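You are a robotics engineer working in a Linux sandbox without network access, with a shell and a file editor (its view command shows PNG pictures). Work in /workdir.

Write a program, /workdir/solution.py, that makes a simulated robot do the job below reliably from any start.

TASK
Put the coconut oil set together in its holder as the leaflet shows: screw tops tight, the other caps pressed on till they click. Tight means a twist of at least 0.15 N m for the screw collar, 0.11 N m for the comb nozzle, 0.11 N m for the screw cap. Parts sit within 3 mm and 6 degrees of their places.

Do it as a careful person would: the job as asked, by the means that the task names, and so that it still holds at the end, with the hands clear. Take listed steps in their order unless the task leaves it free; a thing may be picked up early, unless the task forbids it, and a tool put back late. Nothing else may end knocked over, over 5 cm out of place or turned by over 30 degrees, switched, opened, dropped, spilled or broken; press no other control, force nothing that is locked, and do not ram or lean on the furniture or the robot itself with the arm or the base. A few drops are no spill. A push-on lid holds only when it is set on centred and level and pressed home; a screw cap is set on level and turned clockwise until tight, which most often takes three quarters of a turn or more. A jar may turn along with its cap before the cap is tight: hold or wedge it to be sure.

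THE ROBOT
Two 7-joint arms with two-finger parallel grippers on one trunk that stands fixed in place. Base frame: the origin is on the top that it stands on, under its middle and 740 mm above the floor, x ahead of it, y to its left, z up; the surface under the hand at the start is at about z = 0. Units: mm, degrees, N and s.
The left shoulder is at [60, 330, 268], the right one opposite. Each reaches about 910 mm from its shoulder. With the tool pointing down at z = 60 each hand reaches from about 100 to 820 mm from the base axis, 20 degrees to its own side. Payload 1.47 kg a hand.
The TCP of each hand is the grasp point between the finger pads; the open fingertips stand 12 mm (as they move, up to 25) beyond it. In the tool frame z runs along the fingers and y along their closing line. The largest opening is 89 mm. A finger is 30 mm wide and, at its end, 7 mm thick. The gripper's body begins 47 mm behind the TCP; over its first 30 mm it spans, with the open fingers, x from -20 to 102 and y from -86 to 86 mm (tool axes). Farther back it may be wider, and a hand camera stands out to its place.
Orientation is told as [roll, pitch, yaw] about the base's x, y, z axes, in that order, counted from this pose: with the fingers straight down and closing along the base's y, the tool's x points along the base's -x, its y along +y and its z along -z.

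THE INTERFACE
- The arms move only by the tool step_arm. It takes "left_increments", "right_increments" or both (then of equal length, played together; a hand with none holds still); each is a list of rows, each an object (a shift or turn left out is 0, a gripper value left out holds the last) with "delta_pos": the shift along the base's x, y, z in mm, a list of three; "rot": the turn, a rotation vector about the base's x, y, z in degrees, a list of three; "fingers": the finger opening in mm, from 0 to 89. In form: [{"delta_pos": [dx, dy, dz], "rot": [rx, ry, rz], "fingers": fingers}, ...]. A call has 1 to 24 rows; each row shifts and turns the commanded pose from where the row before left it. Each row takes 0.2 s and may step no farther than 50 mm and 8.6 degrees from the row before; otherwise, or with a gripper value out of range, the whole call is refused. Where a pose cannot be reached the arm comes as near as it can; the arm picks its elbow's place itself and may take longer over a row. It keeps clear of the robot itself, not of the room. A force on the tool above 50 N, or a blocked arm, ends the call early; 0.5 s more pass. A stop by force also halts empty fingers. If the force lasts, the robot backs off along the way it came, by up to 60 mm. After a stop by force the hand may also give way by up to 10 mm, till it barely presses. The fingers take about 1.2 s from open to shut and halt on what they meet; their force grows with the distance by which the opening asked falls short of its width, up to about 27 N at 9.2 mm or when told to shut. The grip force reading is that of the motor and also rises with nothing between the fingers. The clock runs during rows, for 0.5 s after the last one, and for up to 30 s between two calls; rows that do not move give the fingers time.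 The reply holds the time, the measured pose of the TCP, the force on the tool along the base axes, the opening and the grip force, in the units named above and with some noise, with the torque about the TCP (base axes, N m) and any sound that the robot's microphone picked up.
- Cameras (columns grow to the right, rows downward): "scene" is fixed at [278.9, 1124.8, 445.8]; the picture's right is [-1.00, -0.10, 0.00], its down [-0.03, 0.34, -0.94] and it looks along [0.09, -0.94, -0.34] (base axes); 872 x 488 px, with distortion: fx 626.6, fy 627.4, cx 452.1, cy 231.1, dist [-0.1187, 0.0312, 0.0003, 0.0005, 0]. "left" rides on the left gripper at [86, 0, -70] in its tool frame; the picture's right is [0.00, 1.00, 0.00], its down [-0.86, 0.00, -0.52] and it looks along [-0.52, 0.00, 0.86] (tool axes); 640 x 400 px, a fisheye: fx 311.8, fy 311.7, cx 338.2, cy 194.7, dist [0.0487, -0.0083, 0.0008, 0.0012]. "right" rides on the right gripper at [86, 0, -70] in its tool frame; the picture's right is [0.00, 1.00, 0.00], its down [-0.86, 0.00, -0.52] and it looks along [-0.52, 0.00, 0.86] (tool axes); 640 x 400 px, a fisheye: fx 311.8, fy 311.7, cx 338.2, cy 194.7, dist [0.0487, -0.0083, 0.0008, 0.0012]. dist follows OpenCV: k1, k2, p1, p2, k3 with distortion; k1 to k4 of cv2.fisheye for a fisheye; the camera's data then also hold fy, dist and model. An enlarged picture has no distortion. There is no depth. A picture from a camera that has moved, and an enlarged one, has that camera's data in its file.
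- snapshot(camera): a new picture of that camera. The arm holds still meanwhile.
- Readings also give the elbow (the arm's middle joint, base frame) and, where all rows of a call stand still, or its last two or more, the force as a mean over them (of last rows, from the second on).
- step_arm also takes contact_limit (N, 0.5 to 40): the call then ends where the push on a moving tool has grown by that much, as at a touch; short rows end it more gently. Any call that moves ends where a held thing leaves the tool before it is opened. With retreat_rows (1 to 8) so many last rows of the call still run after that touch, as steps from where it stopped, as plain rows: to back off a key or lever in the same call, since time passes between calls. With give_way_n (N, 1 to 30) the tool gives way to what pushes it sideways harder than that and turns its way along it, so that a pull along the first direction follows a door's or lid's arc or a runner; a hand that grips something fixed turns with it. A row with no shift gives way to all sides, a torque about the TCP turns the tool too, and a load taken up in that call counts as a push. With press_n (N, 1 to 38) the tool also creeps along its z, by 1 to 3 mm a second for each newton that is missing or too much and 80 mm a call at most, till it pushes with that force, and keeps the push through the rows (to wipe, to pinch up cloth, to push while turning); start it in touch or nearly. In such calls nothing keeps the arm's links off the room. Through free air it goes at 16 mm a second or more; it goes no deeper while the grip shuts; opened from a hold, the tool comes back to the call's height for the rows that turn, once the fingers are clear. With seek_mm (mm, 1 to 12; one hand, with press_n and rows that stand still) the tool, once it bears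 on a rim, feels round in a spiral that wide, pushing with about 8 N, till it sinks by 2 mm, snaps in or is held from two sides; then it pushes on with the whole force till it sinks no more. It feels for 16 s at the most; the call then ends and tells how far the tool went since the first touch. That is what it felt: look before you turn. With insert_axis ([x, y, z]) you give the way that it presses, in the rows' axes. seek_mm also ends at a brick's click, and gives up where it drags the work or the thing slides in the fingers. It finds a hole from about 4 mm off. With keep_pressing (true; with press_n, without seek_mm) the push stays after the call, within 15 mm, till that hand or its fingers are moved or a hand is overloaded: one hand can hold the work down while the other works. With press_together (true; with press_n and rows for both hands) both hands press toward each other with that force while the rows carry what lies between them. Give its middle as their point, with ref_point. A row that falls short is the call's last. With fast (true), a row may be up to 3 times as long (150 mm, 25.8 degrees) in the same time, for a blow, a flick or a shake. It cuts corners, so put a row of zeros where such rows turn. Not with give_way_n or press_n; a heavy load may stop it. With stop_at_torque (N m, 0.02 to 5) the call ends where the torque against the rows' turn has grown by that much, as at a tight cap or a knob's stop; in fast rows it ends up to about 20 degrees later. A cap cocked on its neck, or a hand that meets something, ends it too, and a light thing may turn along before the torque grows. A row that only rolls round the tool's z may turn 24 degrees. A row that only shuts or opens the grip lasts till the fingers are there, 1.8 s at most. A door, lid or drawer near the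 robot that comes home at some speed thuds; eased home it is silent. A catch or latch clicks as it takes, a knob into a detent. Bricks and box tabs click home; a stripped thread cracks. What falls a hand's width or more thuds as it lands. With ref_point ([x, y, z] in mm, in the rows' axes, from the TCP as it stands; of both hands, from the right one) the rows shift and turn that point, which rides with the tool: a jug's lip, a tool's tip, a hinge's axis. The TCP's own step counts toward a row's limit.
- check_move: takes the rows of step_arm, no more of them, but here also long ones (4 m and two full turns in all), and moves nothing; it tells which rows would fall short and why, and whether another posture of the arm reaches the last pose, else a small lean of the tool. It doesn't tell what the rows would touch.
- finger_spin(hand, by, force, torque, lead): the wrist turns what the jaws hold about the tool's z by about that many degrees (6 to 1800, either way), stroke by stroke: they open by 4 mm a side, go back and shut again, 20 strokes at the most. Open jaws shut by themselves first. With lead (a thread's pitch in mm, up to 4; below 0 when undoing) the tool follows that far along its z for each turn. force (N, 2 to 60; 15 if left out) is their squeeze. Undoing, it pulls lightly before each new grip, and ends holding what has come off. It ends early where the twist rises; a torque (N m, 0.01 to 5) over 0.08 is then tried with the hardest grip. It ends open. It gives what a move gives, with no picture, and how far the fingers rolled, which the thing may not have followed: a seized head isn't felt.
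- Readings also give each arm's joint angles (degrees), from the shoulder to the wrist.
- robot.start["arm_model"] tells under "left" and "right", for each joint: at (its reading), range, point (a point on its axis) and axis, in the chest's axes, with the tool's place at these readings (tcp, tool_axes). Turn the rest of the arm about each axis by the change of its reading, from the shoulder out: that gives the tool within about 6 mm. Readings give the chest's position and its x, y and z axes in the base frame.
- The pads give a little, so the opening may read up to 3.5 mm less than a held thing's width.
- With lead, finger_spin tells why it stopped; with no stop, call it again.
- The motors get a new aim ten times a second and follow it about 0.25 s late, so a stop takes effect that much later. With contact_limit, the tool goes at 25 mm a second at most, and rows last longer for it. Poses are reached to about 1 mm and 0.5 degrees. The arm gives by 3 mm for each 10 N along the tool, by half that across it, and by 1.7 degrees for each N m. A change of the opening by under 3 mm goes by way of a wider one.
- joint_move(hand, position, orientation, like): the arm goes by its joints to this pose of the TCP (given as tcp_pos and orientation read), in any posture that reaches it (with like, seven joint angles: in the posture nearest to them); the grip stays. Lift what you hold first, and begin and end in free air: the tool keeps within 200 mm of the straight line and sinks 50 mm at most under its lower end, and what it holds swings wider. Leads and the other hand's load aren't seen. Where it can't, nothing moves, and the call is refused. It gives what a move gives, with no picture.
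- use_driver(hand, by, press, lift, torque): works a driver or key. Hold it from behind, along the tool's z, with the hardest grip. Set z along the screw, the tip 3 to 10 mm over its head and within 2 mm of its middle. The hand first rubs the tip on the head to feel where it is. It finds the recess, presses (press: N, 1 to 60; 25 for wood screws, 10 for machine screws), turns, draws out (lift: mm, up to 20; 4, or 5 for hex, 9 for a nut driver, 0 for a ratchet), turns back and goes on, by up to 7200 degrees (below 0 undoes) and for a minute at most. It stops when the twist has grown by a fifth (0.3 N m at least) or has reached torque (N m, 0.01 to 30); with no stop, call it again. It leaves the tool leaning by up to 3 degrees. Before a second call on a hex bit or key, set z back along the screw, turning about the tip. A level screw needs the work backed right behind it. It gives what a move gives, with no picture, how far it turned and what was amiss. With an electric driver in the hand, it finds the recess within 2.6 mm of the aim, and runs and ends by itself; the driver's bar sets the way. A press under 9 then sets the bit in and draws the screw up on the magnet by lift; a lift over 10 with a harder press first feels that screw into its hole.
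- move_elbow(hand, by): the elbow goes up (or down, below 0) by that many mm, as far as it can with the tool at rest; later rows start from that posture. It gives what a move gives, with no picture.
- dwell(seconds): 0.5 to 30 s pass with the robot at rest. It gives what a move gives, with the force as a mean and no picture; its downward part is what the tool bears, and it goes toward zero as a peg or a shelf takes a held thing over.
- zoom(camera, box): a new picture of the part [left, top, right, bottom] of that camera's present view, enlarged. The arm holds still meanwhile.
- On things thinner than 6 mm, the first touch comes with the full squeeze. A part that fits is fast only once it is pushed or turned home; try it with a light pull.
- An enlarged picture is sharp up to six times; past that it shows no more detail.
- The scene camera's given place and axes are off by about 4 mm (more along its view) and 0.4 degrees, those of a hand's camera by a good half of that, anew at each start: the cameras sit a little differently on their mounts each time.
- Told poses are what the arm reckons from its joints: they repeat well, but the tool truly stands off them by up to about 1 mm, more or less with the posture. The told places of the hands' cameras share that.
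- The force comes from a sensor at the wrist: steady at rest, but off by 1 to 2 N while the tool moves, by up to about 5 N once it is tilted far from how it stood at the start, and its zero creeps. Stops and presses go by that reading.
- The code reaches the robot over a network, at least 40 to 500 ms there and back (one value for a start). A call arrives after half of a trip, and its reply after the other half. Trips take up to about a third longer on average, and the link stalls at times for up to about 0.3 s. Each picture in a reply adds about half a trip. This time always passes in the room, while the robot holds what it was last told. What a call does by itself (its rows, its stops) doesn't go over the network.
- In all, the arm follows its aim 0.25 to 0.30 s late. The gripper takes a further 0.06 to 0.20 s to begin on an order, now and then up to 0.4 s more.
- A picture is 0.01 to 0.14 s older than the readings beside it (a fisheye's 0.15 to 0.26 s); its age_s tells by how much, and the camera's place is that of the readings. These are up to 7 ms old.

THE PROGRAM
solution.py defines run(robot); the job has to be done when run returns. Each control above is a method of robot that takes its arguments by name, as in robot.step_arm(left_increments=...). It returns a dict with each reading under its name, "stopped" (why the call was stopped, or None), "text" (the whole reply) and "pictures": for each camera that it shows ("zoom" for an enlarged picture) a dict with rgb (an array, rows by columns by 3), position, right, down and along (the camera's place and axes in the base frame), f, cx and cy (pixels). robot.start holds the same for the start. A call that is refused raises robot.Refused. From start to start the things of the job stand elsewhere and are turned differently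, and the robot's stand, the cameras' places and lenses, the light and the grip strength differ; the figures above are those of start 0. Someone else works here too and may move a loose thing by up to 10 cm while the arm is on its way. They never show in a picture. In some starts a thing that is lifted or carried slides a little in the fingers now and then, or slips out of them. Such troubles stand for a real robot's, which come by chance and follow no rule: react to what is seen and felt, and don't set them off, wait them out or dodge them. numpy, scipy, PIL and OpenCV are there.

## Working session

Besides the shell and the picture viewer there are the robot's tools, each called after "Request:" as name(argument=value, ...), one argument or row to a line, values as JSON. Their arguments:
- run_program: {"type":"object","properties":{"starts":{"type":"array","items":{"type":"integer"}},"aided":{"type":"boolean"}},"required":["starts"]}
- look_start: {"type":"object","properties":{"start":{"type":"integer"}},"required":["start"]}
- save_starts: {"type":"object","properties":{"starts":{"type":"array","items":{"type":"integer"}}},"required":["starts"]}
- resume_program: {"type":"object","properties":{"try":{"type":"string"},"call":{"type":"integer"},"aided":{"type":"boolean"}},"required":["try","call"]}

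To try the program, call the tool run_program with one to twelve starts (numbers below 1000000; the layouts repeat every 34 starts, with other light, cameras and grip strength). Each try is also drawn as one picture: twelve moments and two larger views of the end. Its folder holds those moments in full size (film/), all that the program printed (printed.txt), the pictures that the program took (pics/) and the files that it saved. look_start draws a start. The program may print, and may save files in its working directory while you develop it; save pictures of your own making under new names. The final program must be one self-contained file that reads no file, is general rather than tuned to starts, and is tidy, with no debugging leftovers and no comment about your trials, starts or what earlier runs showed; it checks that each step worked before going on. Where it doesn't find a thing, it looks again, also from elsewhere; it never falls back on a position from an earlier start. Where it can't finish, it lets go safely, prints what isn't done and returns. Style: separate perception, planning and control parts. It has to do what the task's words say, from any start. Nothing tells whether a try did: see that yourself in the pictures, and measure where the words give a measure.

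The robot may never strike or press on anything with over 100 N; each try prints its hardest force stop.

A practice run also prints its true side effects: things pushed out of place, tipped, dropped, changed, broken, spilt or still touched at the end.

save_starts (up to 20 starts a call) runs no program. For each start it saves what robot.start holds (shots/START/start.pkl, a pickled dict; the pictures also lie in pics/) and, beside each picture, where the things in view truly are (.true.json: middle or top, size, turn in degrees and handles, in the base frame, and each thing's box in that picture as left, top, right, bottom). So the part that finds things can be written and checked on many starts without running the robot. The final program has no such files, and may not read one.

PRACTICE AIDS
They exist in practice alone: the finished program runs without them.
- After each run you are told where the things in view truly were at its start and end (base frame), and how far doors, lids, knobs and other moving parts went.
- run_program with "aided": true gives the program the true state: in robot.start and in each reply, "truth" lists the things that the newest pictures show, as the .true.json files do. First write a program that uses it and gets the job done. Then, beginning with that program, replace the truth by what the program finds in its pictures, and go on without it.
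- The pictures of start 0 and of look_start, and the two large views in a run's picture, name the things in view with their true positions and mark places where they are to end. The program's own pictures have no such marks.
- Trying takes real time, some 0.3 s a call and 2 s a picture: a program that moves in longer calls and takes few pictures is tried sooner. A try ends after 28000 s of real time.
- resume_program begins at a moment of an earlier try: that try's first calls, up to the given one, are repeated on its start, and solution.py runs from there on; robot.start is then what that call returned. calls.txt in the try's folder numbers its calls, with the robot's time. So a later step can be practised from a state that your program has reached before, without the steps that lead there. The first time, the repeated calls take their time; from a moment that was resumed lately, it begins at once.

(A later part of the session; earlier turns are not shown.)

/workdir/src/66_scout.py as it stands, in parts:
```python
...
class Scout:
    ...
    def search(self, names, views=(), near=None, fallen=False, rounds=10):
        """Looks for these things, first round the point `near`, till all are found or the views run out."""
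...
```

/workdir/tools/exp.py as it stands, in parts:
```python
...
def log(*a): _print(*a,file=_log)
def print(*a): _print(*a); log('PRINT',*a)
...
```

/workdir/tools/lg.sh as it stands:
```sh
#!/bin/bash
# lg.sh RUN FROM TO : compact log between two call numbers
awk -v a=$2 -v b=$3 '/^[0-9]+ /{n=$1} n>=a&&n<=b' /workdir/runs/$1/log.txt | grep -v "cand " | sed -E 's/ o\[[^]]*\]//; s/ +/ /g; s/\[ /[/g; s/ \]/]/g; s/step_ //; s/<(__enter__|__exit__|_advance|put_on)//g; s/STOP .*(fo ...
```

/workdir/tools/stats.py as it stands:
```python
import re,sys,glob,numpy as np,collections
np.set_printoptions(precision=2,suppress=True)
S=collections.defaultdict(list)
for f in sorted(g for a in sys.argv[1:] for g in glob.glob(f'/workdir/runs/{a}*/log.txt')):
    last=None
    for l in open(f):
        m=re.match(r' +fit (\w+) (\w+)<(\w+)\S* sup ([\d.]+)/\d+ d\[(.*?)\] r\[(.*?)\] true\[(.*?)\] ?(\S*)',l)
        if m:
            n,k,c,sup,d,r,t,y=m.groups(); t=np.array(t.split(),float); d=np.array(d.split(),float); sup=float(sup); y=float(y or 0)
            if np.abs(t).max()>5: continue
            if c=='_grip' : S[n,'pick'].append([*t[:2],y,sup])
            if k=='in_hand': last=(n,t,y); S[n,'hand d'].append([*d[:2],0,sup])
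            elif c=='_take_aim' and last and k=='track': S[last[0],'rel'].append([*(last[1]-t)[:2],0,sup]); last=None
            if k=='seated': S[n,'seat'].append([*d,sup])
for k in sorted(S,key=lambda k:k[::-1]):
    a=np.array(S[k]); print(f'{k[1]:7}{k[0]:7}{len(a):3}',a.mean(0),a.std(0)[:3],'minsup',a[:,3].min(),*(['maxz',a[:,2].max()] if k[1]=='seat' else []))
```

```bash
cd /workdir
cat > tools/sum.sh <<'E'
#!/bin/bash
awk '/^[0-9]+ /{n=$1} /TRUTH|PRINT|REFUSED|END|thud|crack|STOP|Trace/&&!/_lower|roll</{print n": "$0}' /workdir/runs/$1/log.txt | sed -E 's/ o\[[^]]*\]//; s/ +/ /g; s/\[ /[/g; s/ \]/]/g' | cut -c1-${W:-170}
E
chmod +x tools/sum.sh; tools/sum.sh 027_start11; python3 tools/stats.py 027
```

```text
171: PRINT screw cap: it came down on a rim
215: PRINT screw collar: it came down on a rim
222: PRINT screw collar: it came down on a rim
230: PRINT screw collar: it came down on a rim
238: PRINT screw collar: it came down on a rim
244: TRUTH moved pump [315. 425. 79.] -> [316. 429. 79.] [38.0, 121.0] -55.0
246: PRINT screw collar: it came down on a rim
254: PRINT screw collar: it came down on a rim
262: PRINT screw collar: it came down on a rim
268: TRUTH moved pump [312. 427. 79.] -> [316. 426. 80.] [38.0, 122.0] -52.0
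270: PRINT screw collar: it came down on a rim
277: TRUTH moved brown [313. 429. 53.] -> [312. 429. 94.] [49.0, 139.0] -54.0
277: TRUTH moved pump [313. 428. 80.] -> [312. 429. 122.] [80.0, 164.0] -51.0
278: PRINT screw collar: it came down on a rim
278: TRUTH moved brown [312. 429. 94.] -> [316. 427. 98.] [53.0, 143.0] -55.0
278: TRUTH moved pump [312. 429. 122.] -> [315. 427. 126.] [84.0, 168.0] -51.0
282: PRINT screw collar: its place is not where it was
282: TRUTH moved brown [316. 427. 98.] -> [434. 543. 85.] [40.0, 131.0] 176.0
282: TRUTH moved pump [316. 427. 126.] -> [435. 543. 113.] [71.0, 155.0] 179.0
283: TRUTH moved brown [434. 543. 85.] -> [445. 549. 44.] [0.0, 88.0] 175.0
283: TRUTH moved pump [435. 543. 113.] -> [444. 548. 71.] [30.0, 113.0] 176.0
284: 284 556s step_ l line<_hovering<__enter__ p[445.1 548.9 99.6] F[-0.3 -0.8 2.6] Mz 0.01 w 26.0 STOP stopped in row 4 (left hand): the force on the tool passed its lim
287: PRINT Not done: screw collar, comb nozzle, tip cap, pump button, pump hood
287: END calls 287 pics 66 cpu 57 real 614 MB 298
hand d blue     6 [-0.07  0.03  0.    0.66] [0.32 0.07 0.  ] minsup 0.47
hand d brown    9 [ 0.17 -0.06  0.    0.62] [0.73 0.24 0.  ] minsup 0.26
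hand d button   5 [-0.28 -0.08  0.    0.58] [0.12 0.12 0.  ] minsup 0.43
hand d cap     10 [-0.16  0.    0.    0.62] [0.14 0.04 0.  ] minsup 0.46
hand d collar  15 [-0.1  -0.03  0.    0.64] [0.43 0.07 0.  ] minsup 0.37
hand d hood     8 [-0.21  0.01  0.    0.65] [0.42 0.06 0.  ] minsup 0.48
hand d nozzle   5 [-0.32  0.08  0.    0.58] [0.32 0.07 0.  ] minsup 0.48
hand d pump     6 [-0.25  0.03  0.    0.59] [0.28 0.05 0.  ] minsup 0.49
hand d roller   6 [-0.1   0.02  0.    0.63] [0.23 0.04 0.  ] minsup 0.58
hand d tip      5 [-0.28 -0.1   0.    0.68] [0.28 0.15 0.  ] minsup 0.52
hand d white    7 [-0.07  0.01  0.    0.7 ] [0.34 0.03 0.  ] minsup 0.54
pick   blue     8 [-0.25  0.31  0.04  0.78] [0.24 0.3  0.34] minsup 0.7
pick   brown   14 [-0.09 -0.11 -0.02  0.72] [0.37 0.44 0.27] minsup 0.54
pick   button   5 [0.22 0.04 0.   0.86] [0.26 0.49 0.  ] minsup 0.76
pick   cap      9 [-0.08  0.08  0.    0.64] [0.4  0.41 0.  ] minsup 0.44
pick   collar   9 [-0.03  0.11  0.    0.79] [0.24 0.42 0.  ] minsup 0.73
pick   hood     6 [-0.05  0.05  0.    0.85] [0.34 0.26 0.  ] minsup 0.72
pick   nozzle   5 [ 0.5   0.04 -0.8   0.69] [0.4  0.89 6.68] minsup 0.62
pick   pump     6 [-0.18  0.07  0.    0.63] [0.33 0.4  0.  ] minsup 0.58
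pick   roller   7 [-0.09  0.03  0.    0.8 ] [0.16 0.33 0.  ] minsup 0.71
pick   tip      5 [0.28 0.14 0.   0.88] [0.47 0.62 0.  ] minsup 0.82
pick   white   13 [0.08 0.19 0.02 0.8 ] [0.35 0.46 0.31] minsup 0.61
rel    blue     6 [-0.57  0.38  0.    0.83] [0.44 0.62 0.  ] minsup 0.75
rel    brown    8 [-0.7   0.07  0.    0.89] [0.84 0.26 0.  ] minsup 0.83
rel    button   5 [-0.02 -0.2   0.    0.46] [0.29 0.18 0.  ] minsup 0.41
rel    cap     10 [-0.14 -0.14  0.    0.68] [1.19 0.39 0.  ] minsup 0.5
rel    collar  14 [-1.03 -0.61  0.    0.74] [0.95 0.43 0.  ] minsup 0.54
rel    hood     8 [-0.6  -0.02  0.    0.67] [0.57 0.49 0.  ] minsup 0.6
rel    nozzle   5 [ 0.   -0.42  0.    0.7 ] [0.31 0.13 0.  ] minsup 0.65
rel    pump     6 [-0.02  0.    0.    0.67] [0.64 0.37 0.  ] minsup 0.6
rel    roller   6 [0.08 0.17 0.   0.75] [0.44 0.21 0.  ] minsup 0.57
rel    tip      5 [ 0.44 -0.42  0.    0.62] [0.37 0.18 0.  ] minsup 0.48
rel    white    7 [-0.44 -0.2   0.    0.93] [0.58 0.35 0.  ] minsup 0.91
seat   blue     6 [-0.28  0.3  -0.05  0.81] [0.47 0.72 0.35] minsup 0.77 maxz 0.4
seat   brown    8 [ 0.04 -0.08 -0.05  0.81] [0.22 0.52 0.25] minsup 0.79 maxz 0.3
seat   button   5 [-0.48  0.04  0.2   0.84] [0.48 0.23 0.71] minsup 0.78 maxz 1.3
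seat   cap      6 [-0.17  0.05 -0.3   0.67] [0.62 0.57 0.31] minsup 0.63 maxz 0.1
seat   collar   5 [-0.52  0.38 -0.38  0.74] [0.44 0.48 0.3 ] minsup 0.65 maxz 0.2
seat   hood     5 [ 1.04 -0.18  1.62  0.76] [0.47 0.15 0.58] minsup 0.69 maxz 2.2
seat   nozzle   5 [-0.28 -0.18  0.    0.61] [0.54 0.27 0.4 ] minsup 0.51 maxz 0.6
seat   pump     6 [0.45 0.23 0.33 0.62] [0.36 0.18 0.31] minsup 0.57 maxz 0.9
seat   roller   6 [ 0.   -0.2   0.32  0.68] [0.32 0.12 0.23] minsup 0.59 maxz 0.7
seat   tip      5 [-0.68  0.04 -0.66  0.79] [0.17 0.21 0.27] minsup 0.71 maxz -0.3
seat   white    7 [0.16 0.3  0.13 0.83] [0.33 0.19 0.29] minsup 0.79 maxz 0.6
```

```bash
cd /workdir && W=190 tools/lg.sh 027_start11 200 287
```

```text
200 0s zoom l look<_look_at<_inspect pic55
 fit cap seated<_inspect<_bring_home sup 0.68/300 d[-0.3 0.9 -0.1] r[0. 0. 0.] true[-0.6 0.3 0.2]
201 316s l _hovering<fit p[407.1 297.5 155.4] F[-0.3 -0.2 0.2] Mz 0.00 w 34.8
202 318s l fingers<take p[406.9 297.6 154.9] F[-0.3 -0.4 -0.] Mz 0.01 w 40.8
203 320s joint l joints<_reach<travel p[436.6 126.8 150.] F[-0.1 -0.4 0.2] Mz 0.00 w 40.8 dq 1
204 322s l line<_hovering p[436.4 125.6 65.4] F[-0.5 -0.4 -0.2] Mz 0.01 w 40.8
205 0s zoom l look<_look_at<_grip pic56
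 fit collar track<_grip<take sup 0.75/251 d[-0.6 0.6 0.] r[0. 0. 0.] true[-0.2 0.6 0.]
206 325s l line<_grip<take p[436.2 126.9 28.1] F[-0.3 -0.3 0.1] Mz 0.01 w 40.8
207 327s l fingers<_grip<take p[436.3 126.9 28.2] F[-0.3 -0.2 0.1] Mz 0.00 w 26.8
208 329s l _hovering<take p[435.9 127. 150.9] F[-0.4 -0.1 0.] Mz 0.00 w 26.8
209 333s joint l joints<_reach<travel p[312.5 428.2 163.] F[-0.3 -0.7 0.] Mz 0.00 w 26.8 dq 2
210 334s l line<_hovering p[312.6 428.2 163.] F[-0.1 -0.5 0.1] Mz 0.00 w 26.8
211 0s zoom l look<_take_aim<fit pic57
 fit collar in_hand<_take_aim<fit sup 0.80/246 d[-0.1 -0. 0.] r[0. 0. 0.] true[-0.5 -0.3 -0.2]
 fit brown track<_take_aim<fit sup 0.75/227 d[-0.3 1.3 0.] r[0. 0. -0.] true[-0.1 0.9 0.] -0.1
 fit pump track<_take_aim<fit sup 0.53/105 d[-0.9 -1.5 0.] r[0. 0. 0.] true[-0.3 0.7 -0.3]
212 336s l line<_insert<_bring_home p[312.5 427.5 151.8] F[-0.4 -0.1 -0.2] Mz 0.00 w 26.8 miss[-0.2 0.3 39.1]
213 339s l _lower<_insert<_bring_home p[313.4 427.9 125.4] F[-0.1 -0.4 0.7] Mz 0.01 w 26.8 miss[0.7 0.8 12.7] STOP force on the tool changed
214 341s l _lower<_insert<_bring_home p[313.9 427.5 125.4] F[-0.5 -0.2 0.1] Mz 0.01 w 26.8 miss[1.2 0.4 12.7] STOP force on the tool changed
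215 342s l _hovering<fit p[312.7 427.7 162.5] F[-0.2 -0.4 -0.1] Mz 0.00 w 26.8
PRINT screw collar: it came down on a rim
216 344s joint l joints<_reach<travel p[312.7 427.6 162.3] F[-0.2 -0.2 -0.2] Mz 0.00 w 26.8 dq 2
217 345s l line<_hovering p[312.7 427.6 162.3] F[-0.3 -0.2 -0.2] Mz 0.00 w 26.8
218 0s zoom l look<_take_aim<fit pic58
 fit collar in_hand<_take_aim<fit sup 0.81/246 d[0. 0. 0.] r[0. 0. 0.] true[-0.8 0.1 0.1]
 fit brown track<_take_aim<fit sup 0.77/210 d[0.1 -0.2 0.] r[0. 0. 0.] true[-0. 0.8 0.] -0.1
 fit pump track<_take_aim<fit sup 0.55/101 d[-1.3 -1.3 0.] r[0. 0. 0.] true[-0.3 -0.2 -0.3]
219 347s l line<_insert<_bring_home p[312.8 427.6 151.9] F[-0.1 -0.2 -0.3] Mz 0.01 w 26.8 miss[0.1 0.3 39.2]
220 350s l _lower<_insert<_bring_home p[312.3 427.4 125.3] F[-0.4 -0.1 0.8] Mz 0.00 w 26.8 miss[-0.4 0.1 12.6] STOP force on the tool changed
221 352s l _lower<_insert<_bring_home p[313.5 427.3 125.3] F[-0.3 -0.3 0.3] Mz 0.01 w 26.8 miss[0.8 -0. 12.6] STOP force on the tool changed
222 353s l _hovering<fit p[312.7 427.1 163.] F[-0.5 -0.2 -0.1] Mz 0.00 w 26.8
PRINT screw collar: it came down on a rim
223 354s joint l joints<_reach<travel p[312.8 427. 162.8] F[-0.4 -0.4 0.1] Mz 0.00 w 26.8 dq 1
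224 355s l line<_hovering p[312.8 427.1 162.8] F[-0.4 -0.6 0.1] Mz 0.01 w 26.8
225 0s zoom l look<_take_aim<fit pic59
 fit collar in_hand<_take_aim<fit sup 0.81/246 d[-0. -0. 0.] r[0. 0. 0.] true[-0.8 -0.4 -0.4]
 fit brown track<_take_aim<fit sup 0.75/215 d[-0. -0. 0.] r[0. 0. -0.1] true[-0. 0.7 0.] 0.7
 fit pump track<_take_aim<fit sup 0.42/95 d[-2.2 -1. 0.] r[0. 0. 0.] true[1. -0.2 -0.3]
226 357s l line<_insert<_bring_home p[314.2 428. 152.3] F[-0.3 -0.4 0.] Mz 0.01 w 26.8 miss[1.5 0.6 39.6]
227 360s l _lower<_insert<_bring_home p[314.5 427.8 125.3] F[-0.1 -0.1 0.3] Mz 0.00 w 26.8 miss[1.8 0.5 12.6] STOP force on the tool changed
228 362s l _lower<_insert<_bring_home p[314.5 428.1 125.3] F[-0.4 -0.2 0.5] Mz 0.00 w 26.8 miss[1.8 0.8 12.6] STOP force on the tool changed
229 379s l _insert<_bring_home<fit p[316.9 425.6 122.2] F[-0.9 -0.6 7.8] Mz 0.02 w 26.4 miss[4.1 -1.8 9.5]
230 380s l _hovering<fit p[316.4 425.7 159.6] F[-0.7 -0.5 0.] Mz 0.00 w 26.4
PRINT screw collar: it came down on a rim
231 382s joint l joints<_reach<travel p[313.2 427.3 162.5] F[-0.1 -0.2 0.] Mz 0.00 w 26.4 dq 2
232 383s l line<_hovering p[313.3 427.1 162.6] F[-0.4 -0.3 -0.2] Mz 0.01 w 26.4
233 0s zoom l look<_take_aim<fit pic60
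 fit collar in_hand<_take_aim<fit sup 0.37/244 d[-0.7 0. 0.] r[0. 0. 0.] true[-1. -0.1 1.4]
 fit brown track<_take_aim<fit sup 0.75/226 d[-0.1 1. 0.] r[0. 0. -0.3] true[0.2 0.8 0.] 0.5
 fit pump track<_take_aim<fit sup 0.41/99 d[-2. 0.1 0.] r[0. 0. 0.] true[0.5 0.7 -0.3]
234 385s l line<_insert<_bring_home p[313.2 425.7 152.2] F[-0.2 -0.1 -0.1] Mz 0.01 w 26.4 miss[1.4 -0.9 39.5]
235 388s l _lower<_insert<_bring_home p[314.2 426.2 125.8] F[-0.3 0.1 0.3] Mz 0.01 w 26.4 miss[2.4 -0.4 13.1] STOP force on the tool changed
236 389s l _lower<_insert<_bring_home p[313.1 425.5 125.7] F[-0.6 -0.1 0.3] Mz 0.01 w 26.4 miss[1.3 -1.1 13.] STOP force on the tool changed
237 406s l _insert<_bring_home<fit p[315.7 424.9 123.9] F[-0.5 -0.1 7.7] Mz 0.03 w 26.0 miss[4.1 -1.6 11.2]
238 408s l _hovering<fit p[313.9 423.9 159.2] F[-0.3 0.1 -0.3] Mz 0.01 w 26.0
PRINT screw collar: it came down on a rim
239 409s joint l joints<_reach<travel p[313.1 426.4 163.3] F[-0.5 -0.3 -0.4] Mz 0.01 w 26.0 dq 1
240 410s l line<_hovering p[313.2 426.3 163.1] F[-0.5 -0.3 -0.4] Mz 0.01 w 26.0
241 0s zoom l look<_take_aim<fit pic61
 fit collar in_hand<_take_aim<fit sup 0.57/225 d[-0.1 -0.1 0.] r[0. 0. 0.] true[-0.9 -0.3 -1.1]
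 fit brown track<_take_aim<fit sup 0.77/216 d[-0.2 -0.3 0.] r[0. 0. 0.2] true[-0. 0.5 0.] 0.7
 fit pump track<_take_aim<fit sup 0.45/103 d[-2.1 0.9 0.] r[0. 0. 0.] true[0.5 0.2 -0.3]
242 412s l line<_insert<_bring_home p[311.7 425.8 152.] F[-0.5 -0.4 -0.2] Mz 0.01 w 26.0 miss[-0.4 -1.1 39.3]
243 416s l _lower<_insert<_bring_home p[312.2 426.5 124.] F[-0.3 -0.3 0.] Mz 0.01 w 26.0 miss[0.1 -0.4 11.3] STOP force on the tool changed
244 417s l _lower<_insert<_bring_home p[311.3 425.7 123.9] F[-0.4 -0.6 0.2] Mz 0.00 w 26.0 miss[-0.7 -1. 11.2] STOP force on the tool changed
 TRUTH moved pump [315. 425. 79.] -> [316. 429. 79.] [38.0, 121.0] -55.0
245 434s l _insert<_bring_home<fit p[313.8 428.5 123.8] F[-1.1 -0.3 7.5] Mz 0.01 w 26.0 miss[1.9 1.8 11.1]
246 436s l _hovering<fit p[311.7 427.3 158.7] F[-0.5 -0.4 -0.4] Mz 0.01 w 26.0
PRINT screw collar: it came down on a rim
247 437s joint l joints<_reach<travel p[313.6 426.5 162.7] F[-0.5 -0.1 -0.7] Mz 0.01 w 26.0 dq 1
248 438s l line<_hovering p[313.6 426.6 162.7] F[-0.6 -0.2 -0.6] Mz 0.00 w 26.0
249 0s zoom l look<_take_aim<fit pic62
 fit collar in_hand<_take_aim<fit sup 0.56/225 d[0.1 0.1 0.] r[0. 0. 0.] true[-1.5 0.3 -1.5]
 fit brown track<_take_aim<fit sup 0.75/213 d[-0.4 -0.1 0.] r[0. 0. -0.] true[0.5 0.7 0.] 0.6
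 fit pump track<_take_aim<fit sup 0.50/111 d[-1.5 -2.4 0.] r[0. 0. 0.] true[-0.7 0.6 -0.3]
250 440s l line<_insert<_bring_home p[314.6 428.8 151.7] F[-0.6 -0.4 -0.5] Mz 0.01 w 26.0 miss[2.1 2.1 39.]
251 443s l _lower<_insert<_bring_home p[315.3 429.1 122.8] F[-0.2 -0.5 -0.1] Mz 0.01 w 26.0 miss[2.8 2.4 10.1] STOP force on the tool changed
252 445s l _lower<_insert<_bring_home p[314.3 429.5 122.7] F[-0.6 -0.6 -0.1] Mz 0.01 w 26.0 miss[1.8 2.6 10.] STOP force on the tool changed
253 462s l _insert<_bring_home<fit p[313.8 427.7 122.7] F[-2.2 -0.6 7.3] Mz 0.01 w 26.0 miss[1.3 0.8 10.]
254 463s l _hovering<fit p[311.4 426.7 158.9] F[-0.5 -0.5 -0.7] Mz 0.00 w 26.0
PRINT screw collar: it came down on a rim
255 465s joint l joints<_reach<travel p[313.8 426.6 162.7] F[-0.5 -0.7 -0.6] Mz 0.01 w 26.0 dq 1
256 466s l line<_hovering p[313.9 426.7 162.9] F[-0.5 -0.6 -0.7] Mz 0.00 w 26.0
257 0s zoom l look<_take_aim<fit pic63
 fit collar in_hand<_take_aim<fit sup 0.53/224 d[-0.3 -0.1 0.] r[0. 0. 0.] true[-2. 0. -1.3]
 fit brown track<_take_aim<fit sup 0.80/215 d[-0.2 0.2 0.] r[0. 0. -0.1] true[0.4 0.9 0.] 0.5
 fit pump track<_take_aim<fit sup 0.54/143 d[1. -0.6 0.] r[0. 0. 0.] true[0.1 0.9 -0.3]
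258 468s l line<_insert<_bring_home p[311.8 426.7 151.7] F[-0.1 -0.4 -0.6] Mz 0.01 w 26.0 miss[-0.4 0.2 39.]
259 471s l _lower<_insert<_bring_home p[312.6 427.2 123.7] F[-0.5 -0.6 -0.2] Mz 0.01 w 26.0 miss[0.3 0.7 11.] STOP force on the tool changed
260 473s l _lower<_insert<_bring_home p[311.9 426.7 123.8] F[-0.8 -0.6 -0.5] Mz 0.01 w 26.0 miss[-0.3 0.2 11.1] STOP force on the tool changed
261 490s l _insert<_bring_home<fit p[314.1 426.2 122.9] F[-0.9 -0.5 7.3] Mz 0.01 w 26.0 miss[1.9 -0.4 10.2]
262 491s l _hovering<fit p[311.5 425.4 159.2] F[-0.3 -0.4 -0.9] Mz 0.01 w 26.0
PRINT screw collar: it came down on a rim
263 492s joint l joints<_reach<travel p[314.4 426.7 162.7] F[-0.6 -0.4 -0.6] Mz 0.00 w 26.0 dq 2
264 494s l line<_hovering p[314.6 426.6 162.9] F[-0.4 -0.5 -0.5] Mz 0.00 w 26.0
265 0s zoom l look<_take_aim<fit pic64
 fit collar in_hand<_take_aim<fit sup 0.51/225 d[-0.8 -0.1 0.] r[0. 0. 0.] true[-2.6 0.1 -1.3]
 fit brown track<_take_aim<fit sup 0.76/223 d[0.8 -0.8 0.] r[0. 0. -0.] true[-0.1 0.7 0.] 0.4
 fit pump track<_take_aim<fit sup 0.52/140 d[0.2 1.1 0.] r[0. 0. 0.] true[-0.5 0.5 -0.3]
266 496s l line<_insert<_bring_home p[311.4 427.5 152.1] F[-0.5 -0.3 -0.3] Mz 0.01 w 26.0 miss[0.4 -0.4 39.4]
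267 499s l _lower<_insert<_bring_home p[311. 427.8 123.7] F[-0.8 -0.4 0.3] Mz 0.00 w 26.0 miss[-0. -0.1 11.] STOP force on the tool changed
268 500s l _lower<_insert<_bring_home p[311.4 427.7 123.7] F[-0.4 -0.3 -0.3] Mz 0.01 w 26.0 miss[0.4 0.1 11.] STOP force on the tool changed
 TRUTH moved pump [312. 427. 79.] -> [316. 426. 80.] [38.0, 122.0] -52.0
269 518s l _insert<_bring_home<fit p[317.7 426.4 122.4] F[-0.6 -1.2 7.6] Mz 0.04 w 26.0 miss[6.7 -1.3 9.7]
270 519s l _hovering<fit p[316.6 427.2 160.1] F[-0.2 -0.3 -0.5] Mz 0.00 w 26.0
PRINT screw collar: it came down on a rim
271 520s joint l joints<_reach<travel p[314.5 427.8 162.7] F[-0.2 -0.5 -0.7] Mz 0.00 w 26.0 dq 2
272 521s l line<_hovering p[314.7 427.8 162.7] F[-0.3 -0.4 -0.7] Mz 0.00 w 26.0
273 0s zoom l look<_take_aim<fit pic65
 fit collar in_hand<_take_aim<fit sup 0.49/233 d[-0.2 -0. 0.] r[0. 0. 0.] true[-2.8 -0.2 -1.5]
 fit brown track<_take_aim<fit sup 0.76/224 d[-0.5 0.6 0.] r[0. 0. -0.1] true[-0.2 0.4 0.] 0.4
 fit pump track<_take_aim<fit sup 0.42/106 d[-2.4 -0.5 0.] r[0. 0. 0.] true[0.5 0. -0.3]
274 523s l line<_insert<_bring_home p[313. 427.1 151.9] F[-0.2 -0.5 -0.4] Mz 0.00 w 26.0 miss[1.9 -0.1 39.2]
275 526s l _lower<_insert<_bring_home p[313. 427.2 123.6] F[-0.4 -0.4 -0.3] Mz 0.00 w 26.0 miss[1.9 0. 10.9] STOP force on the tool changed
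276 528s l _lower<_insert<_bring_home p[313.3 427.1 123.6] F[-0.2 -0.4 -0.3] Mz 0.01 w 26.0 miss[2.3 0.2 10.9] STOP force on the tool changed
277 545s l _insert<_bring_home<fit p[312.7 428.7 122.3] F[-0.7 -0.7 7.6] Mz -0.03 w 26.0 miss[1.8 2.1 9.6]
 TRUTH moved brown [313. 429. 53.] -> [312. 429. 94.] [49.0, 139.0] -54.0
 TRUTH moved pump [313. 428. 80.] -> [312. 429. 122.] [80.0, 164.0] -51.0
278 546s l _hovering<fit p[311.3 429.1 158.7] F[-0.4 -0.2 -2.2] Mz 0.00 w 26.0
PRINT screw collar: it came down on a rim
 TRUTH moved brown [312. 429. 94.] -> [316. 427. 98.] [53.0, 143.0] -55.0
 TRUTH moved pump [312. 429. 122.] -> [315. 427. 126.] [84.0, 168.0] -51.0
279 548s joint l joints<_reach<travel p[315. 427.5 163.] F[-0.3 -0.3 -1.8] Mz 0.00 w 26.0 dq 1
280 549s l line<_hovering p[315.1 427.5 163.5] F[-0.7 -0.2 -1.9] Mz 0.00 w 26.0
281 0s zoom l look<_take_aim<fit pic66
 fit collar in_hand<_take_aim<fit sup 0.52/224 d[1.2 0.1 0.] r[0. 0. 0.] true[-2.1 -0. -0.7]
 fit brown track<_take_aim<fit sup 0.20/233 d[-2.8 -5.5 0.] r[0. 0. 0.9] true[-0.2 -4. -45.] 2.3
282 550s l _hovering<fit p[315.1 427.5 163.] F[-0.6 -0.3 -2.] Mz 0.00 w 26.0
PRINT screw collar: its place is not where it was
 TRUTH moved brown [316. 427. 98.] -> [434. 543. 85.] [40.0, 131.0] 176.0
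 TRUTH moved pump [316. 427. 126.] -> [435. 543. 113.] [71.0, 155.0] 179.0
283 554s joint l joints<_reach<travel p[435.3 543.6 150.1] F[-0.4 -0.3 -2.2] Mz 0.00 w 26.0 dq 4
 TRUTH moved brown [434. 543. 85.] -> [445. 549. 44.] [0.0, 88.0] 175.0
 TRUTH moved pump [435. 543. 113.] -> [444. 548. 71.] [30.0, 113.0] 176.0
284 556s l line<_hovering p[445.1 548.9 99.6] F[-0.3 -0.8 2.6] Mz 0.01 w 26.0 STOP stopped in row 4 (left hand): the force on the tool passed its limit at 50 N (the readings are from after t
285 557s l _hovering<set_down p[444.5 548.4 186.2] F[-0.5 -0.5 -0.6] Mz 0.00 w 26.0
286 559s joint l joints<_reach<retire p[415. 535.1 377.7] F[-0.4 -0.5 -0.6] Mz 0.00 w 26.0 dq 1
287 560s joint r joints<_reach<retire p[258.9 -215.2 438.3] F[-0.3 -0.4 -1.1] Mz 0.01 w 34.8 dq 1
PRINT Not done: screw collar, comb nozzle, tip cap, pump button, pump hood
END calls 287 pics 66 cpu 57 real 614 MB 298
```

```bash
cd /workdir && cat > tools/rims.py <<'E'
import re,sys,glob
for f in sorted(g for a in sys.argv[1:] for g in glob.glob(f'/workdir/runs/{a}*/log.txt')):
    cur=None
    for l in open(f):
        m=re.match(r' +fit (\w+) (\w+)<(\w+)\S* sup ([\d.]+)/\d+ d\[(.*?)\] r\[(.*?)\] true\[(.*?)\]',l)
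        sq=lambda s:','.join(s.split())
        if m and m[3]=='_take_aim':
            if m[2]=='in_hand':
                if cur: print(cur)
                cur=f"{f.split('/')[-2]} {m[1]} {m[4]} e[{sq(m[7])}]"
            elif cur: cur+=f" | {m[1]} {m[4]} d[{sq(m[5])}] e[{sq(m[7])}]"
        m=re.search(r'_insert.* miss\[(.*?)\]',l)
        if m and cur and ' line<' not in l: cur+=f" m[{sq(m[1])}]"
        if 'PRINT' in l and cur: print(cur,'!!'); cur=None
    if cur: print(cur)
E
python3 tools/rims.py 027 | grep -v start11 | grep -E "^\S+ (cap|hood|collar|pump) " | sort -k2,2 -s; python3 tools/rims.py 027_start11 | grep -E "^\S+ (cap|pump) "; tools/sum.sh 027_start25 | head; tools/sum.sh 027_start27;  tools/sum.sh 027_start13; tools/sum.sh 027_start15
```

```text
027_start13 cap 0.71 e[0.6,-0.1,0.2] | blue 0.50 d[-2.2,-0.7,0.] e[-2.4,0.2,0.] m[0.3,-0.,21.2] m[0.2,0.2,21.] !!
027_start13 cap 0.69 e[0.7,-0.,-0.2] | blue 0.56 d[3.4,-0.4,0.] e[1.,-0.2,0.] m[-0.2,-0.5,5.5]
027_start15 cap 0.72 e[-0.7,0.8,0.1] | blue 0.73 d[-0.8,0.4,0.] e[-1.1,0.8,0.] m[0.1,0.,5.6]
027_start18 cap 0.62 e[0.1,0.,-0.1] | blue 0.60 d[0.5,-0.3,0.] e[1.1,-0.1,0.] m[0.2,-0.1,11.8] m[-0.2,-0.1,11.8] !!
027_start18 cap 0.62 e[-0.6,-0.1,-0.3] | blue 0.82 d[-1.,-0.1,0.] e[0.1,-0.3,0.] m[0.1,0.2,11.7] m[-0.2,0.2,11.7] !!
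027_start18 cap 0.63 e[-0.4,0.4,-0.] | blue 0.80 d[0.,0.3,0.] e[0.2,-0.,0.] m[-0.2,0.8,11.8] m[-0.9,0.2,11.6] m[-0.5,-1.3,4.1]
027_start22 cap 0.59 e[-0.,-0.1,0.6] | blue 0.72 d[0.3,0.1,0.] e[0.2,0.2,0.] m[0.3,-0.1,5.7]
027_start9 cap 0.73 e[-0.4,0.1,0.4] | blue 0.72 d[-0.,0.2,-0.] e[-0.4,0.2,-0.] m[0.3,0.2,5.8] !!
027_start13 collar 0.71 e[0.6,0.3,-0.2] | brown 0.77 d[-0.2,0.3,0.] e[0.3,0.9,0.] | pump 0.28 d[-0.,-0.,0.] e[0.2,0.9,-0.3] m[-0.1,-0.1,6.4]
027_start15 collar 0.75 e[0.6,-0.5,-0.1] | brown 0.72 d[-0.2,0.8,0.] e[0.2,0.4,0.] | pump 0.54 d[-0.8,-0.9,0.] e[0.8,-0.1,-0.3] m[-0.2,0.7,5.9]
027_start18 collar 0.80 e[-0.2,-0.,0.3] | brown 0.74 d[-0.2,-0.3,0.] e[0.4,-0.5,0.] | pump 0.50 d[-0.3,-0.2,0.] e[0.1,-0.7,-0.3] m[0.3,0.1,6.]
027_start22 collar 0.76 e[-0.2,0.1,0.2] | brown 0.73 d[0.1,0.5,0.] e[0.3,0.5,0.] | pump 0.51 d[0.,-0.2,0.] e[0.3,0.3,-0.3] m[-0.5,0.6,6.3]
027_start9 collar 0.68 e[0.6,0.2,-0.3] | brown 0.54 d[0.9,0.8,0.] e[1.,0.2,0.] | pump 0.42 d[-0.9,-0.3,0.] e[0.1,-0.,-0.3] m[0.2,0.8,6.3]
027_start13 hood 0.74 e[-0.3,-0.5,0.2] | collar 0.60 d[0.2,1.1,0.] e[-0.6,0.6,-0.5] m[0.3,0.4,0.7] !!
027_start15 hood 0.84 e[-0.6,1.,0.4] | collar 0.75 d[-0.1,0.1,0.] e[-0.1,1.2,-0.5] m[0.1,0.6,0.6] !!
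027_start18 hood 0.49 e[-1.5,-0.,-2.1] | collar 0.67 d[-0.6,0.,0.] e[-0.5,-0.4,-0.5] m[0.5,-0.,3.7] m[-0.2,-0.5,3.6] !!
027_start18 hood 0.48 e[-1.7,-0.4,-2.] | collar 0.65 d[-0.2,-0.1,0.] e[-0.6,-0.5,-0.5] m[0.2,0.1,3.6] m[0.3,-0.1,3.7] !!
027_start18 hood 0.49 e[-1.2,-0.3,-1.4] | collar 0.67 d[0.3,-0.1,0.] e[-0.3,-0.6,-0.5] m[0.6,0.1,3.9] m[0.6,0.2,3.9] m[-0.2,0.6,3.8] !!
027_start18 hood 0.48 e[-1.4,-0.2,-1.7] | collar 0.68 d[-0.5,-0.5,0.] e[0.,0.1,-0.5] m[-3.4,1.2,3.8] m[-0.8,-0.2,-0.9] !!
027_start22 hood 0.87 e[-0.1,0.2,-0.] | collar 0.70 d[-0.7,0.3,0.] e[-0.3,0.2,-0.5] m[0.2,-0.1,0.9] !!
027_start9 hood 0.79 e[-0.8,0.4,0.5] | collar 0.65 d[-0.9,1.3,0.] e[-0.4,-0.2,-0.5] m[0.5,0.1,0.7] !!
027_start13 pump 0.54 e[0.,-0.,0.3] | brown 0.64 d[0.7,-0.1,0.] e[-0.7,-0.3,0.] m[0.2,-0.,0.3]
027_start15 pump 0.49 e[-1.1,1.,-0.2] | brown 0.60 d[0.1,1.5,0.] e[-0.1,0.5,0.] m[0.2,0.5,0.]
027_start18 pump 0.71 e[0.3,0.4,-0.1] | brown 0.72 d[0.5,0.3,0.] e[-0.4,0.4,0.] m[0.2,0.4,0.8]
027_start22 pump 0.61 e[0.1,0.,0.2] | brown 0.73 d[0.2,0.8,0.] e[-0.,0.1,-0.] m[-0.3,0.4,0.3]
027_start9 pump 0.57 e[-0.3,-0.2,-0.3] | brown 0.66 d[0.4,1.6,0.] e[-0.4,0.5,0.] m[0.,-0.2,0.3]
027_start11 pump 0.62 e[-0.7,0.4,-0.1] | brown 0.68 d[0.9,1.,0.] e[0.,0.4,0.] m[0.4,0.5,0.4]
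027_start11 cap 0.46 e[-1.,-0.5,0.1] | blue 0.63 d[1.,0.2,0.] e[0.8,0.2,0.] m[0.7,-0.3,11.8] m[-0.2,0.,11.8] !!
027_start11 cap 0.46 e[-0.5,-0.3,-0.4] | blue 0.76 d[-1.1,0.4,0.] e[-0.3,0.6,0.] m[0.5,-0.3,5.7]
59: 59 106s step_ r _insert<_bring_home<fit p[138.6 -12.5 79.7] F[-1.4 -0.7 3.6] Mz 0.02 w 42.0 miss[-0.3 -0.1 -0.2] STOP stopped in row 3 (right hand): it sank and bears
98: PRINT blue bottle: the left hand fell short of its aim
102: PRINT blue bottle: the left hand fell short of its aim
106: PRINT blue bottle: the left hand fell short of its aim
110: PRINT blue bottle: the left hand fell short of its aim
114: PRINT blue bottle: the left hand fell short of its aim
118: PRINT blue bottle: the left hand fell short of its aim
122: PRINT blue bottle: the left hand fell short of its aim
126: PRINT blue bottle: the left hand fell short of its aim
130: PRINT blue bottle: the left hand fell short of its aim
48: PRINT brown bottle: it has slid in the fingers
101: 101 190s joint r joints<_reach<travel p[348.4 -68.1 341.7] F[-0.3 0.1 0.] Mz 0.00 w 0.0 dq 1 HEARD thud, thud STOP stopped (right hand): the held thing left the tool
101: PRINT white bottle: the right arm was stopped on its way
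105: PRINT white bottle: no arm can get at it
105: PRINT white bottle: no arm can get at it
105: PRINT white bottle: no arm can get at it
105: PRINT white bottle: no arm can get at it
105: PRINT white bottle: no arm can get at it
105: PRINT white bottle: no arm can get at it
105: PRINT white bottle: no arm can get at it
105: PRINT white bottle: no arm can get at it
106: 106 206s joint r joints<_reach<retire p[350.2 -69.5 342.3] F[1.6 -1. 0.4] Mz -0.01 w 0.0 dq 10 STOP stopped (right hand): the held thing left the tool; the commanded
106: PRINT Not done: white bottle, blue bottle, pump, roller ball insert, screw cap, screw collar, comb nozzle, tip cap, pump button, pump hood
106: END calls 106 pics 32 cpu 49 real 222 MB 316
160: TRUTH moved cap [47. 65. 15.] -> [125. 70. 15.] [0.0, 29.0] -134.0
164: PRINT screw cap: the fingers did not get it
169: PRINT screw cap: it is not where it was
192: PRINT screw cap: it came down on a rim
379: PRINT The set is put together.
379: END calls 379 pics 67 cpu 65 real 546 MB 287
33: PRINT the right arm finds no way
47: PRINT the right arm finds no way
221: PRINT screw cap: the screw cap is not to be found
247: PRINT the right arm finds no way
264: PRINT screw cap: the screw cap is not to be found
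306: TRUTH moved cap [-91. 24. 15.] -> [-126. -12. 15.] [0.0, 29.0] 53.0
307: TRUTH moved cap [-126. -12. 15.] -> [-156. -43. 15.] [0.0, 30.0] 52.0
309: PRINT screw cap: it is not where it was
553: PRINT The set is put together.
553: END calls 553 pics 106 cpu 161 real 922 MB 288
```

```bash
cd /workdir && W=170 tools/lg.sh 027_start13 154 170; echo; W=170 tools/lg.sh 027_start15 300 310; echo; W=190 tools/lg.sh 027_start25 88 99; echo; W=170 tools/lg.sh 027_start27 92 106; echo;  W=170 tools/lg.sh 027_start18 318 335 | head -40
```

```text
154 249s r line<_bring_home<fit p[309.4 228.1 135.] F[0. -0.4 -0.2] Mz -0.01 w 27.5
155 0s zoom r look<_look_at<_inspect pic42
 fit roller seated<_inspect<_bring_home sup 0.65/187 d[0.6 -0.4 0.7] r[0. 0. 0.] true[-0.2 0.1 0.7]
156 251s r _hovering<fit p[308.9 228.5 155.2] F[0.1 -0.3 0.] Mz -0.01 w 27.5
157 255s r fingers<take p[309.4 228.6 155.5] F[-0. -0.3 -0.] Mz -0.01 w 36.3
158 258s joint r joints<_reach<travel p[57.5 82.5 162.7] F[-0.1 -0.1 0.1] Mz -0.01 w 36.3 dq 8
159 260s r line<_hovering p[56.7 81.8 74.7] F[-0.2 -0.5 0.2] Mz 0.00 w 36.3
160 0s zoom r look<_look_at<_grip pic43
 fit cap track<_grip<take sup 0.44/300 d[-1.3 0.1 0.] r[0. 0. 0.] true[-0.6 -0.2 0.]
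 TRUTH moved cap [47. 65. 15.] -> [125. 70. 15.] [0.0, 29.0] -134.0
161 263s r line<_grip<take p[51.6 73. 40.9] F[-0.2 -0.2 0.1] Mz 0.00 w 36.3
162 264s r fingers<_grip<take p[51.7 73. 40.9] F[-0. -0.4 0.1] Mz -0.01 w 0.0
163 266s r fingers<_grip<take p[51.7 73. 40.9] F[0. -0.4 0.1] Mz -0.01 w 36.7
164 268s r _hovering<take p[56.1 80.4 163.7] F[0.1 -0.2 -0.1] Mz -0.01 w 36.7
PRINT screw cap: the fingers did not get it
165 271s r fingers<take p[56.3 80.5 163.4] F[-0. -0.4 0.] Mz -0.02 w 36.7
166 272s joint r joints<_reach<travel p[56.3 80.5 163.4] F[0. -0.3 0.] Mz -0.01 w 36.7 dq 5
167 274s r line<_hovering p[56.2 80.9 74.8] F[-0.2 -0.3 0.2] Mz 0.00 w 36.7
168 0s zoom r look<_look_at<_grip pic44
 fit cap track<_grip<take sup 0.02/300 d[-0.8 -6. 0.] r[0. 0. 0.] true[-44.8 58.8 0.]
169 276s r _hovering<take p[55.6 80.4 162.9] F[-0.1 -0.3 -0.3] Mz -0.01 w 36.7
PRINT screw cap: it is not where it was
170 0s snaps s view<search<_find pic45

300 631s l fingers<take p[-203.3 644.1 378.1] F[0.1 -0.2 -0.2] Mz 0.01 w 36.5
301 632s joint r joints<_reach<travel p[415.3 -126.3 378.4] F[0. -0.8 0.3] Mz 0.02 w 24.0 dq 0
302 635s joint l joints<_reach<travel p[-258.5 586.6 518.7] F[0.2 -0.2 -0.2] Mz 0.00 w 36.5 dq 3
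303 637s joint l joints<joints<_reach p[-346.2 409.2 201.3] F[0.2 0.2 -0.5] Mz -0.04 w 36.5 dq 2
304 638s joint l joints<joints<joints p[-297.6 261.7 161.3] F[0.6 0.2 -0.8] Mz -0.07 w 36.5 dq 0
305 640s joint l joints<joints<joints p[-212.5 143.3 189.7] F[0.7 0.2 -1.1] Mz -0.09 w 36.5 dq 2
306 641s joint l joints<_reach<travel p[-176.2 119.9 155.5] F[0.7 0.3 -1.1] Mz -0.08 w 36.5 dq 2
 TRUTH moved cap [-91. 24. 15.] -> [-126. -12. 15.] [0.0, 29.0] 53.0
307 643s l line<_hovering p[-119.4 64.1 53.1] F[0.8 0.2 -1.] Mz -0.09 w 36.5
 TRUTH moved cap [-126. -12. 15.] -> [-156. -43. 15.] [0.0, 30.0] 52.0
308 0s zoom l look<_look_at<_grip pic83
 fit cap track<_grip<take sup 0.02/300 d[1.6 -6.2 0.] r[0. 0. 0.] true[-23.4 78.8 0.]
309 646s l _hovering<take p[-175.8 120.6 155.4] F[0.7 0.3 -1.3] Mz -0.09 w 36.5
PRINT screw cap: it is not where it was
310 0s snaps s view<search<_find pic84

88 156s l fingers<take p[128.6 -93.3 200.6] F[-0. -0.1 -0.3] Mz -0.02 w 42.4
89 158s joint l joints<_reach<travel p[288.6 222.4 182.9] F[-0.1 -0.3 -0.5] Mz -0.02 w 42.4 dq 1
90 159s l line<_hovering p[287.9 222.6 116.4] F[-0.1 -0.2 -0.1] Mz -0.01 w 42.4
91 0s zoom l look<_look_at<_grip pic29
 fit blue track<_grip<take sup 0.83/265 d[0.2 -1.4 0.] r[0. 0. -0.1] true[0. 0.7 0.] -0.3
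92 163s l line<_grip<take p[288.3 221.1 60.9] F[0. -0.4 -0.2] Mz -0.01 w 42.4
93 165s l fingers<_grip<take p[288.3 221.1 61.] F[0. -0.3 0.] Mz -0.01 w 28.0
94 167s l _hovering<take p[288.4 220.8 183.3] F[0.1 -0.3 -0.7] Mz -0.02 w 28.0
95 169s joint r joints<_reach<travel p[-201.9 -643.9 377.9] F[-0.4 -0.2 0.] Mz 0.00 w 54.4 dq 4
96 172s joint l joints<_reach<travel p[198.6 -171. 182.2] F[-0.2 -0.2 -0.7] Mz -0.01 w 28.0 dq 3
97 174s l line<_hovering p[128.6 -171.4 117.2] F[0. -0.3 -0.9] Mz -0.02 w 28.0
98 176s l _hovering<fit p[208.9 -171. 193.7] F[-0.2 0. -1.] Mz -0.02 w 28.0
PRINT blue bottle: the left hand fell short of its aim
99 178s joint r joints<_reach<travel p[-203.4 -643.7 377.6] F[-0.2 0. 0.3] Mz 0.01 w 54.4 dq 4

92 171s joint l joints<_reach<travel p[356.5 -117.6 305.7] F[-0.2 0.7 -0.4] Mz -0.05 w 47.7 dq 3
93 174s joint l joints<_reach<travel p[415. 124.6 378.3] F[0.1 0. -0.4] Mz 0.01 w 47.7 dq 1
94 176s joint r joints<_reach<travel p[285.6 -222.9 201.4] F[-0.1 0.3 0.1] Mz 0.00 w 49.9 dq 0
95 177s r line<_hovering p[285.1 -223. 140.1] F[-0.4 0.2 0.3] Mz 0.00 w 49.9
96 0s zoom r look<_look_at<_grip pic28
 fit white track<_grip<take sup 0.72/268 d[0.3 -3.4 0.] r[0. 0. 0.5] true[0.8 -0.2 0.] 0.5
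97 182s r line<_grip<take p[288.2 -224.3 79.2] F[-0.1 0.1 0.1] Mz 0.01 w 49.9
98 183s r fingers<_grip<take p[288.1 -224.3 79.1] F[-0.3 0.2 0.2] Mz 0.00 w 36.0
99 185s r _hovering<take p[287.7 -224.6 201.1] F[-0.3 -0.1 -1.2] Mz 0.00 w 36.0
100 187s joint l joints<_reach<travel p[463.5 401.3 378.8] F[-0.3 0.1 -0.4] Mz 0.00 w 47.7 dq 0
101 190s joint r joints<_reach<travel p[348.4 -68.1 341.7] F[-0.3 0.1 0.] Mz 0.00 w 0.0 dq 1 HEARD thud, thud STOP left the tool
PRINT white bottle: the right arm was stopped on its way
102 0s snaps s view<search<_find pic29
103 0s snaps l glance<view<search pic30
104 0s snaps r glance<view<search pic31
105 0s zoom r look<_close_up<_examine pic32
 bears white identify<_examine<search True sup 0.87/255 col 0.81 tilt 90 at[369.2 -83.9 18.] true[43.2 -20.9 18.] -27.7
PRINT white bottle: no arm can get at it
PRINT white bottle: no arm can get at it
PRINT white bottle: no arm can get at it
PRINT white bottle: no arm can get at it
PRINT white bottle: no arm can get at it
PRINT white bottle: no arm can get at it
PRINT white bottle: no arm can get at it
PRINT white bottle: no arm can get at it
106 206s joint r joints<_reach<retire p[350.2 -69.5 342.3] F[1.6 -1. 0.4] Mz -0.01 w 0.0 dq 10 STOP left the tool
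PRINT Not done: white bottle, blue bottle, pump, roller ball insert, screw cap, screw collar, comb nozzle, tip cap, pump button, pump hood
END calls 106 pics 32 cpu 49 real 222 MB 316

318 541s r line<_bring_home<fit p[239.5 -398.3 162.9] F[0.4 -0.3 0.5] Mz 0.00 w 28.8
319 0s zoom r look<_look_at<_inspect pic63
 fit button seated<_inspect<_bring_home sup 0.80/300 d[0.4 0.2 1.3] r[0. 0. 0.] true[0.2 -0.2 0.5]
320 543s r _hovering<fit p[239.4 -398.3 162.7] F[0.3 -0.5 0.5] Mz 0.01 w 28.8
321 544s r fingers<take p[239.4 -398.3 162.7] F[0.3 -0.6 0.5] Mz 0.00 w 39.5
322 547s joint r joints<_reach<travel p[473.4 -335.8 192.1] F[0.4 -0.9 0.6] Mz 0.00 w 39.5 dq 1
323 548s joint r joints<_reach<travel p[531.7 -211.5 159.1] F[0.3 -0.8 0.2] Mz 0.00 w 39.5 dq 5
324 550s r line<_hovering p[531.4 -212. 78.1] F[0.2 -0.5 0.1] Mz 0.00 w 39.5
325 0s zoom r look<_look_at<_grip pic64
 fit hood track<_grip<take sup 0.89/300 d[-1.4 0.2 0.] r[0. 0. 0.] true[-0.5 0.2 0.]
326 553s r line<_grip<take p[529.7 -212.1 36.5] F[0.4 -0.3 0.3] Mz 0.00 w 39.5
327 555s r fingers<_grip<take p[529.8 -212.1 36.7] F[0.2 -0.3 0.6] Mz 0.00 w 26.0
328 557s r _hovering<take p[529.2 -211.4 158.4] F[0.2 -0.5 0.4] Mz -0.01 w 26.0
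329 559s joint r joints<_reach<travel p[240.5 -397.9 179.3] F[0.2 -0.2 0.5] Mz 0.00 w 26.0 dq 1
330 560s r line<_hovering p[241. -398. 179.6] F[0.5 -0.3 0.2] Mz -0.01 w 26.0
331 0s zoom r look<_take_aim<fit pic65
 fit hood in_hand<_take_aim<fit sup 0.49/212 d[-1.3 -0.1 0.] r[0. 0. 0.] true[-1.5 -0. -2.1]
 fit collar track<_take_aim<fit sup 0.67/194 d[-0.6 0. 0.] r[0. 0. 0.] true[-0.5 -0.4 -0.5]
332 563s r line<_insert<_bring_home p[240.9 -398.2 168.5] F[0.2 -0.3 0.1] Mz -0.01 w 26.0 miss[-0.1 0.3 31.8]
333 566s r _lower<_insert<_bring_home p[241.5 -398.5 140.4] F[-0.4 -0.5 1.2] Mz -0.01 w 26.0 miss[0.5 -0. 3.7] STOP force on the tool changed
334 568s r _lower<_insert<_bring_home p[240.7 -398.7 140.3] F[-0.2 -0.3 0.9] Mz 0.00 w 26.0 miss[-0.2 -0.5 3.6] STOP force on the tool changed
335 569s r _hovering<fit p[240.9 -398.3 179.9] F[0.4 -0.4 0.3] Mz 0.00 w 26.0
PRINT pump hood: it came down on a rim
```

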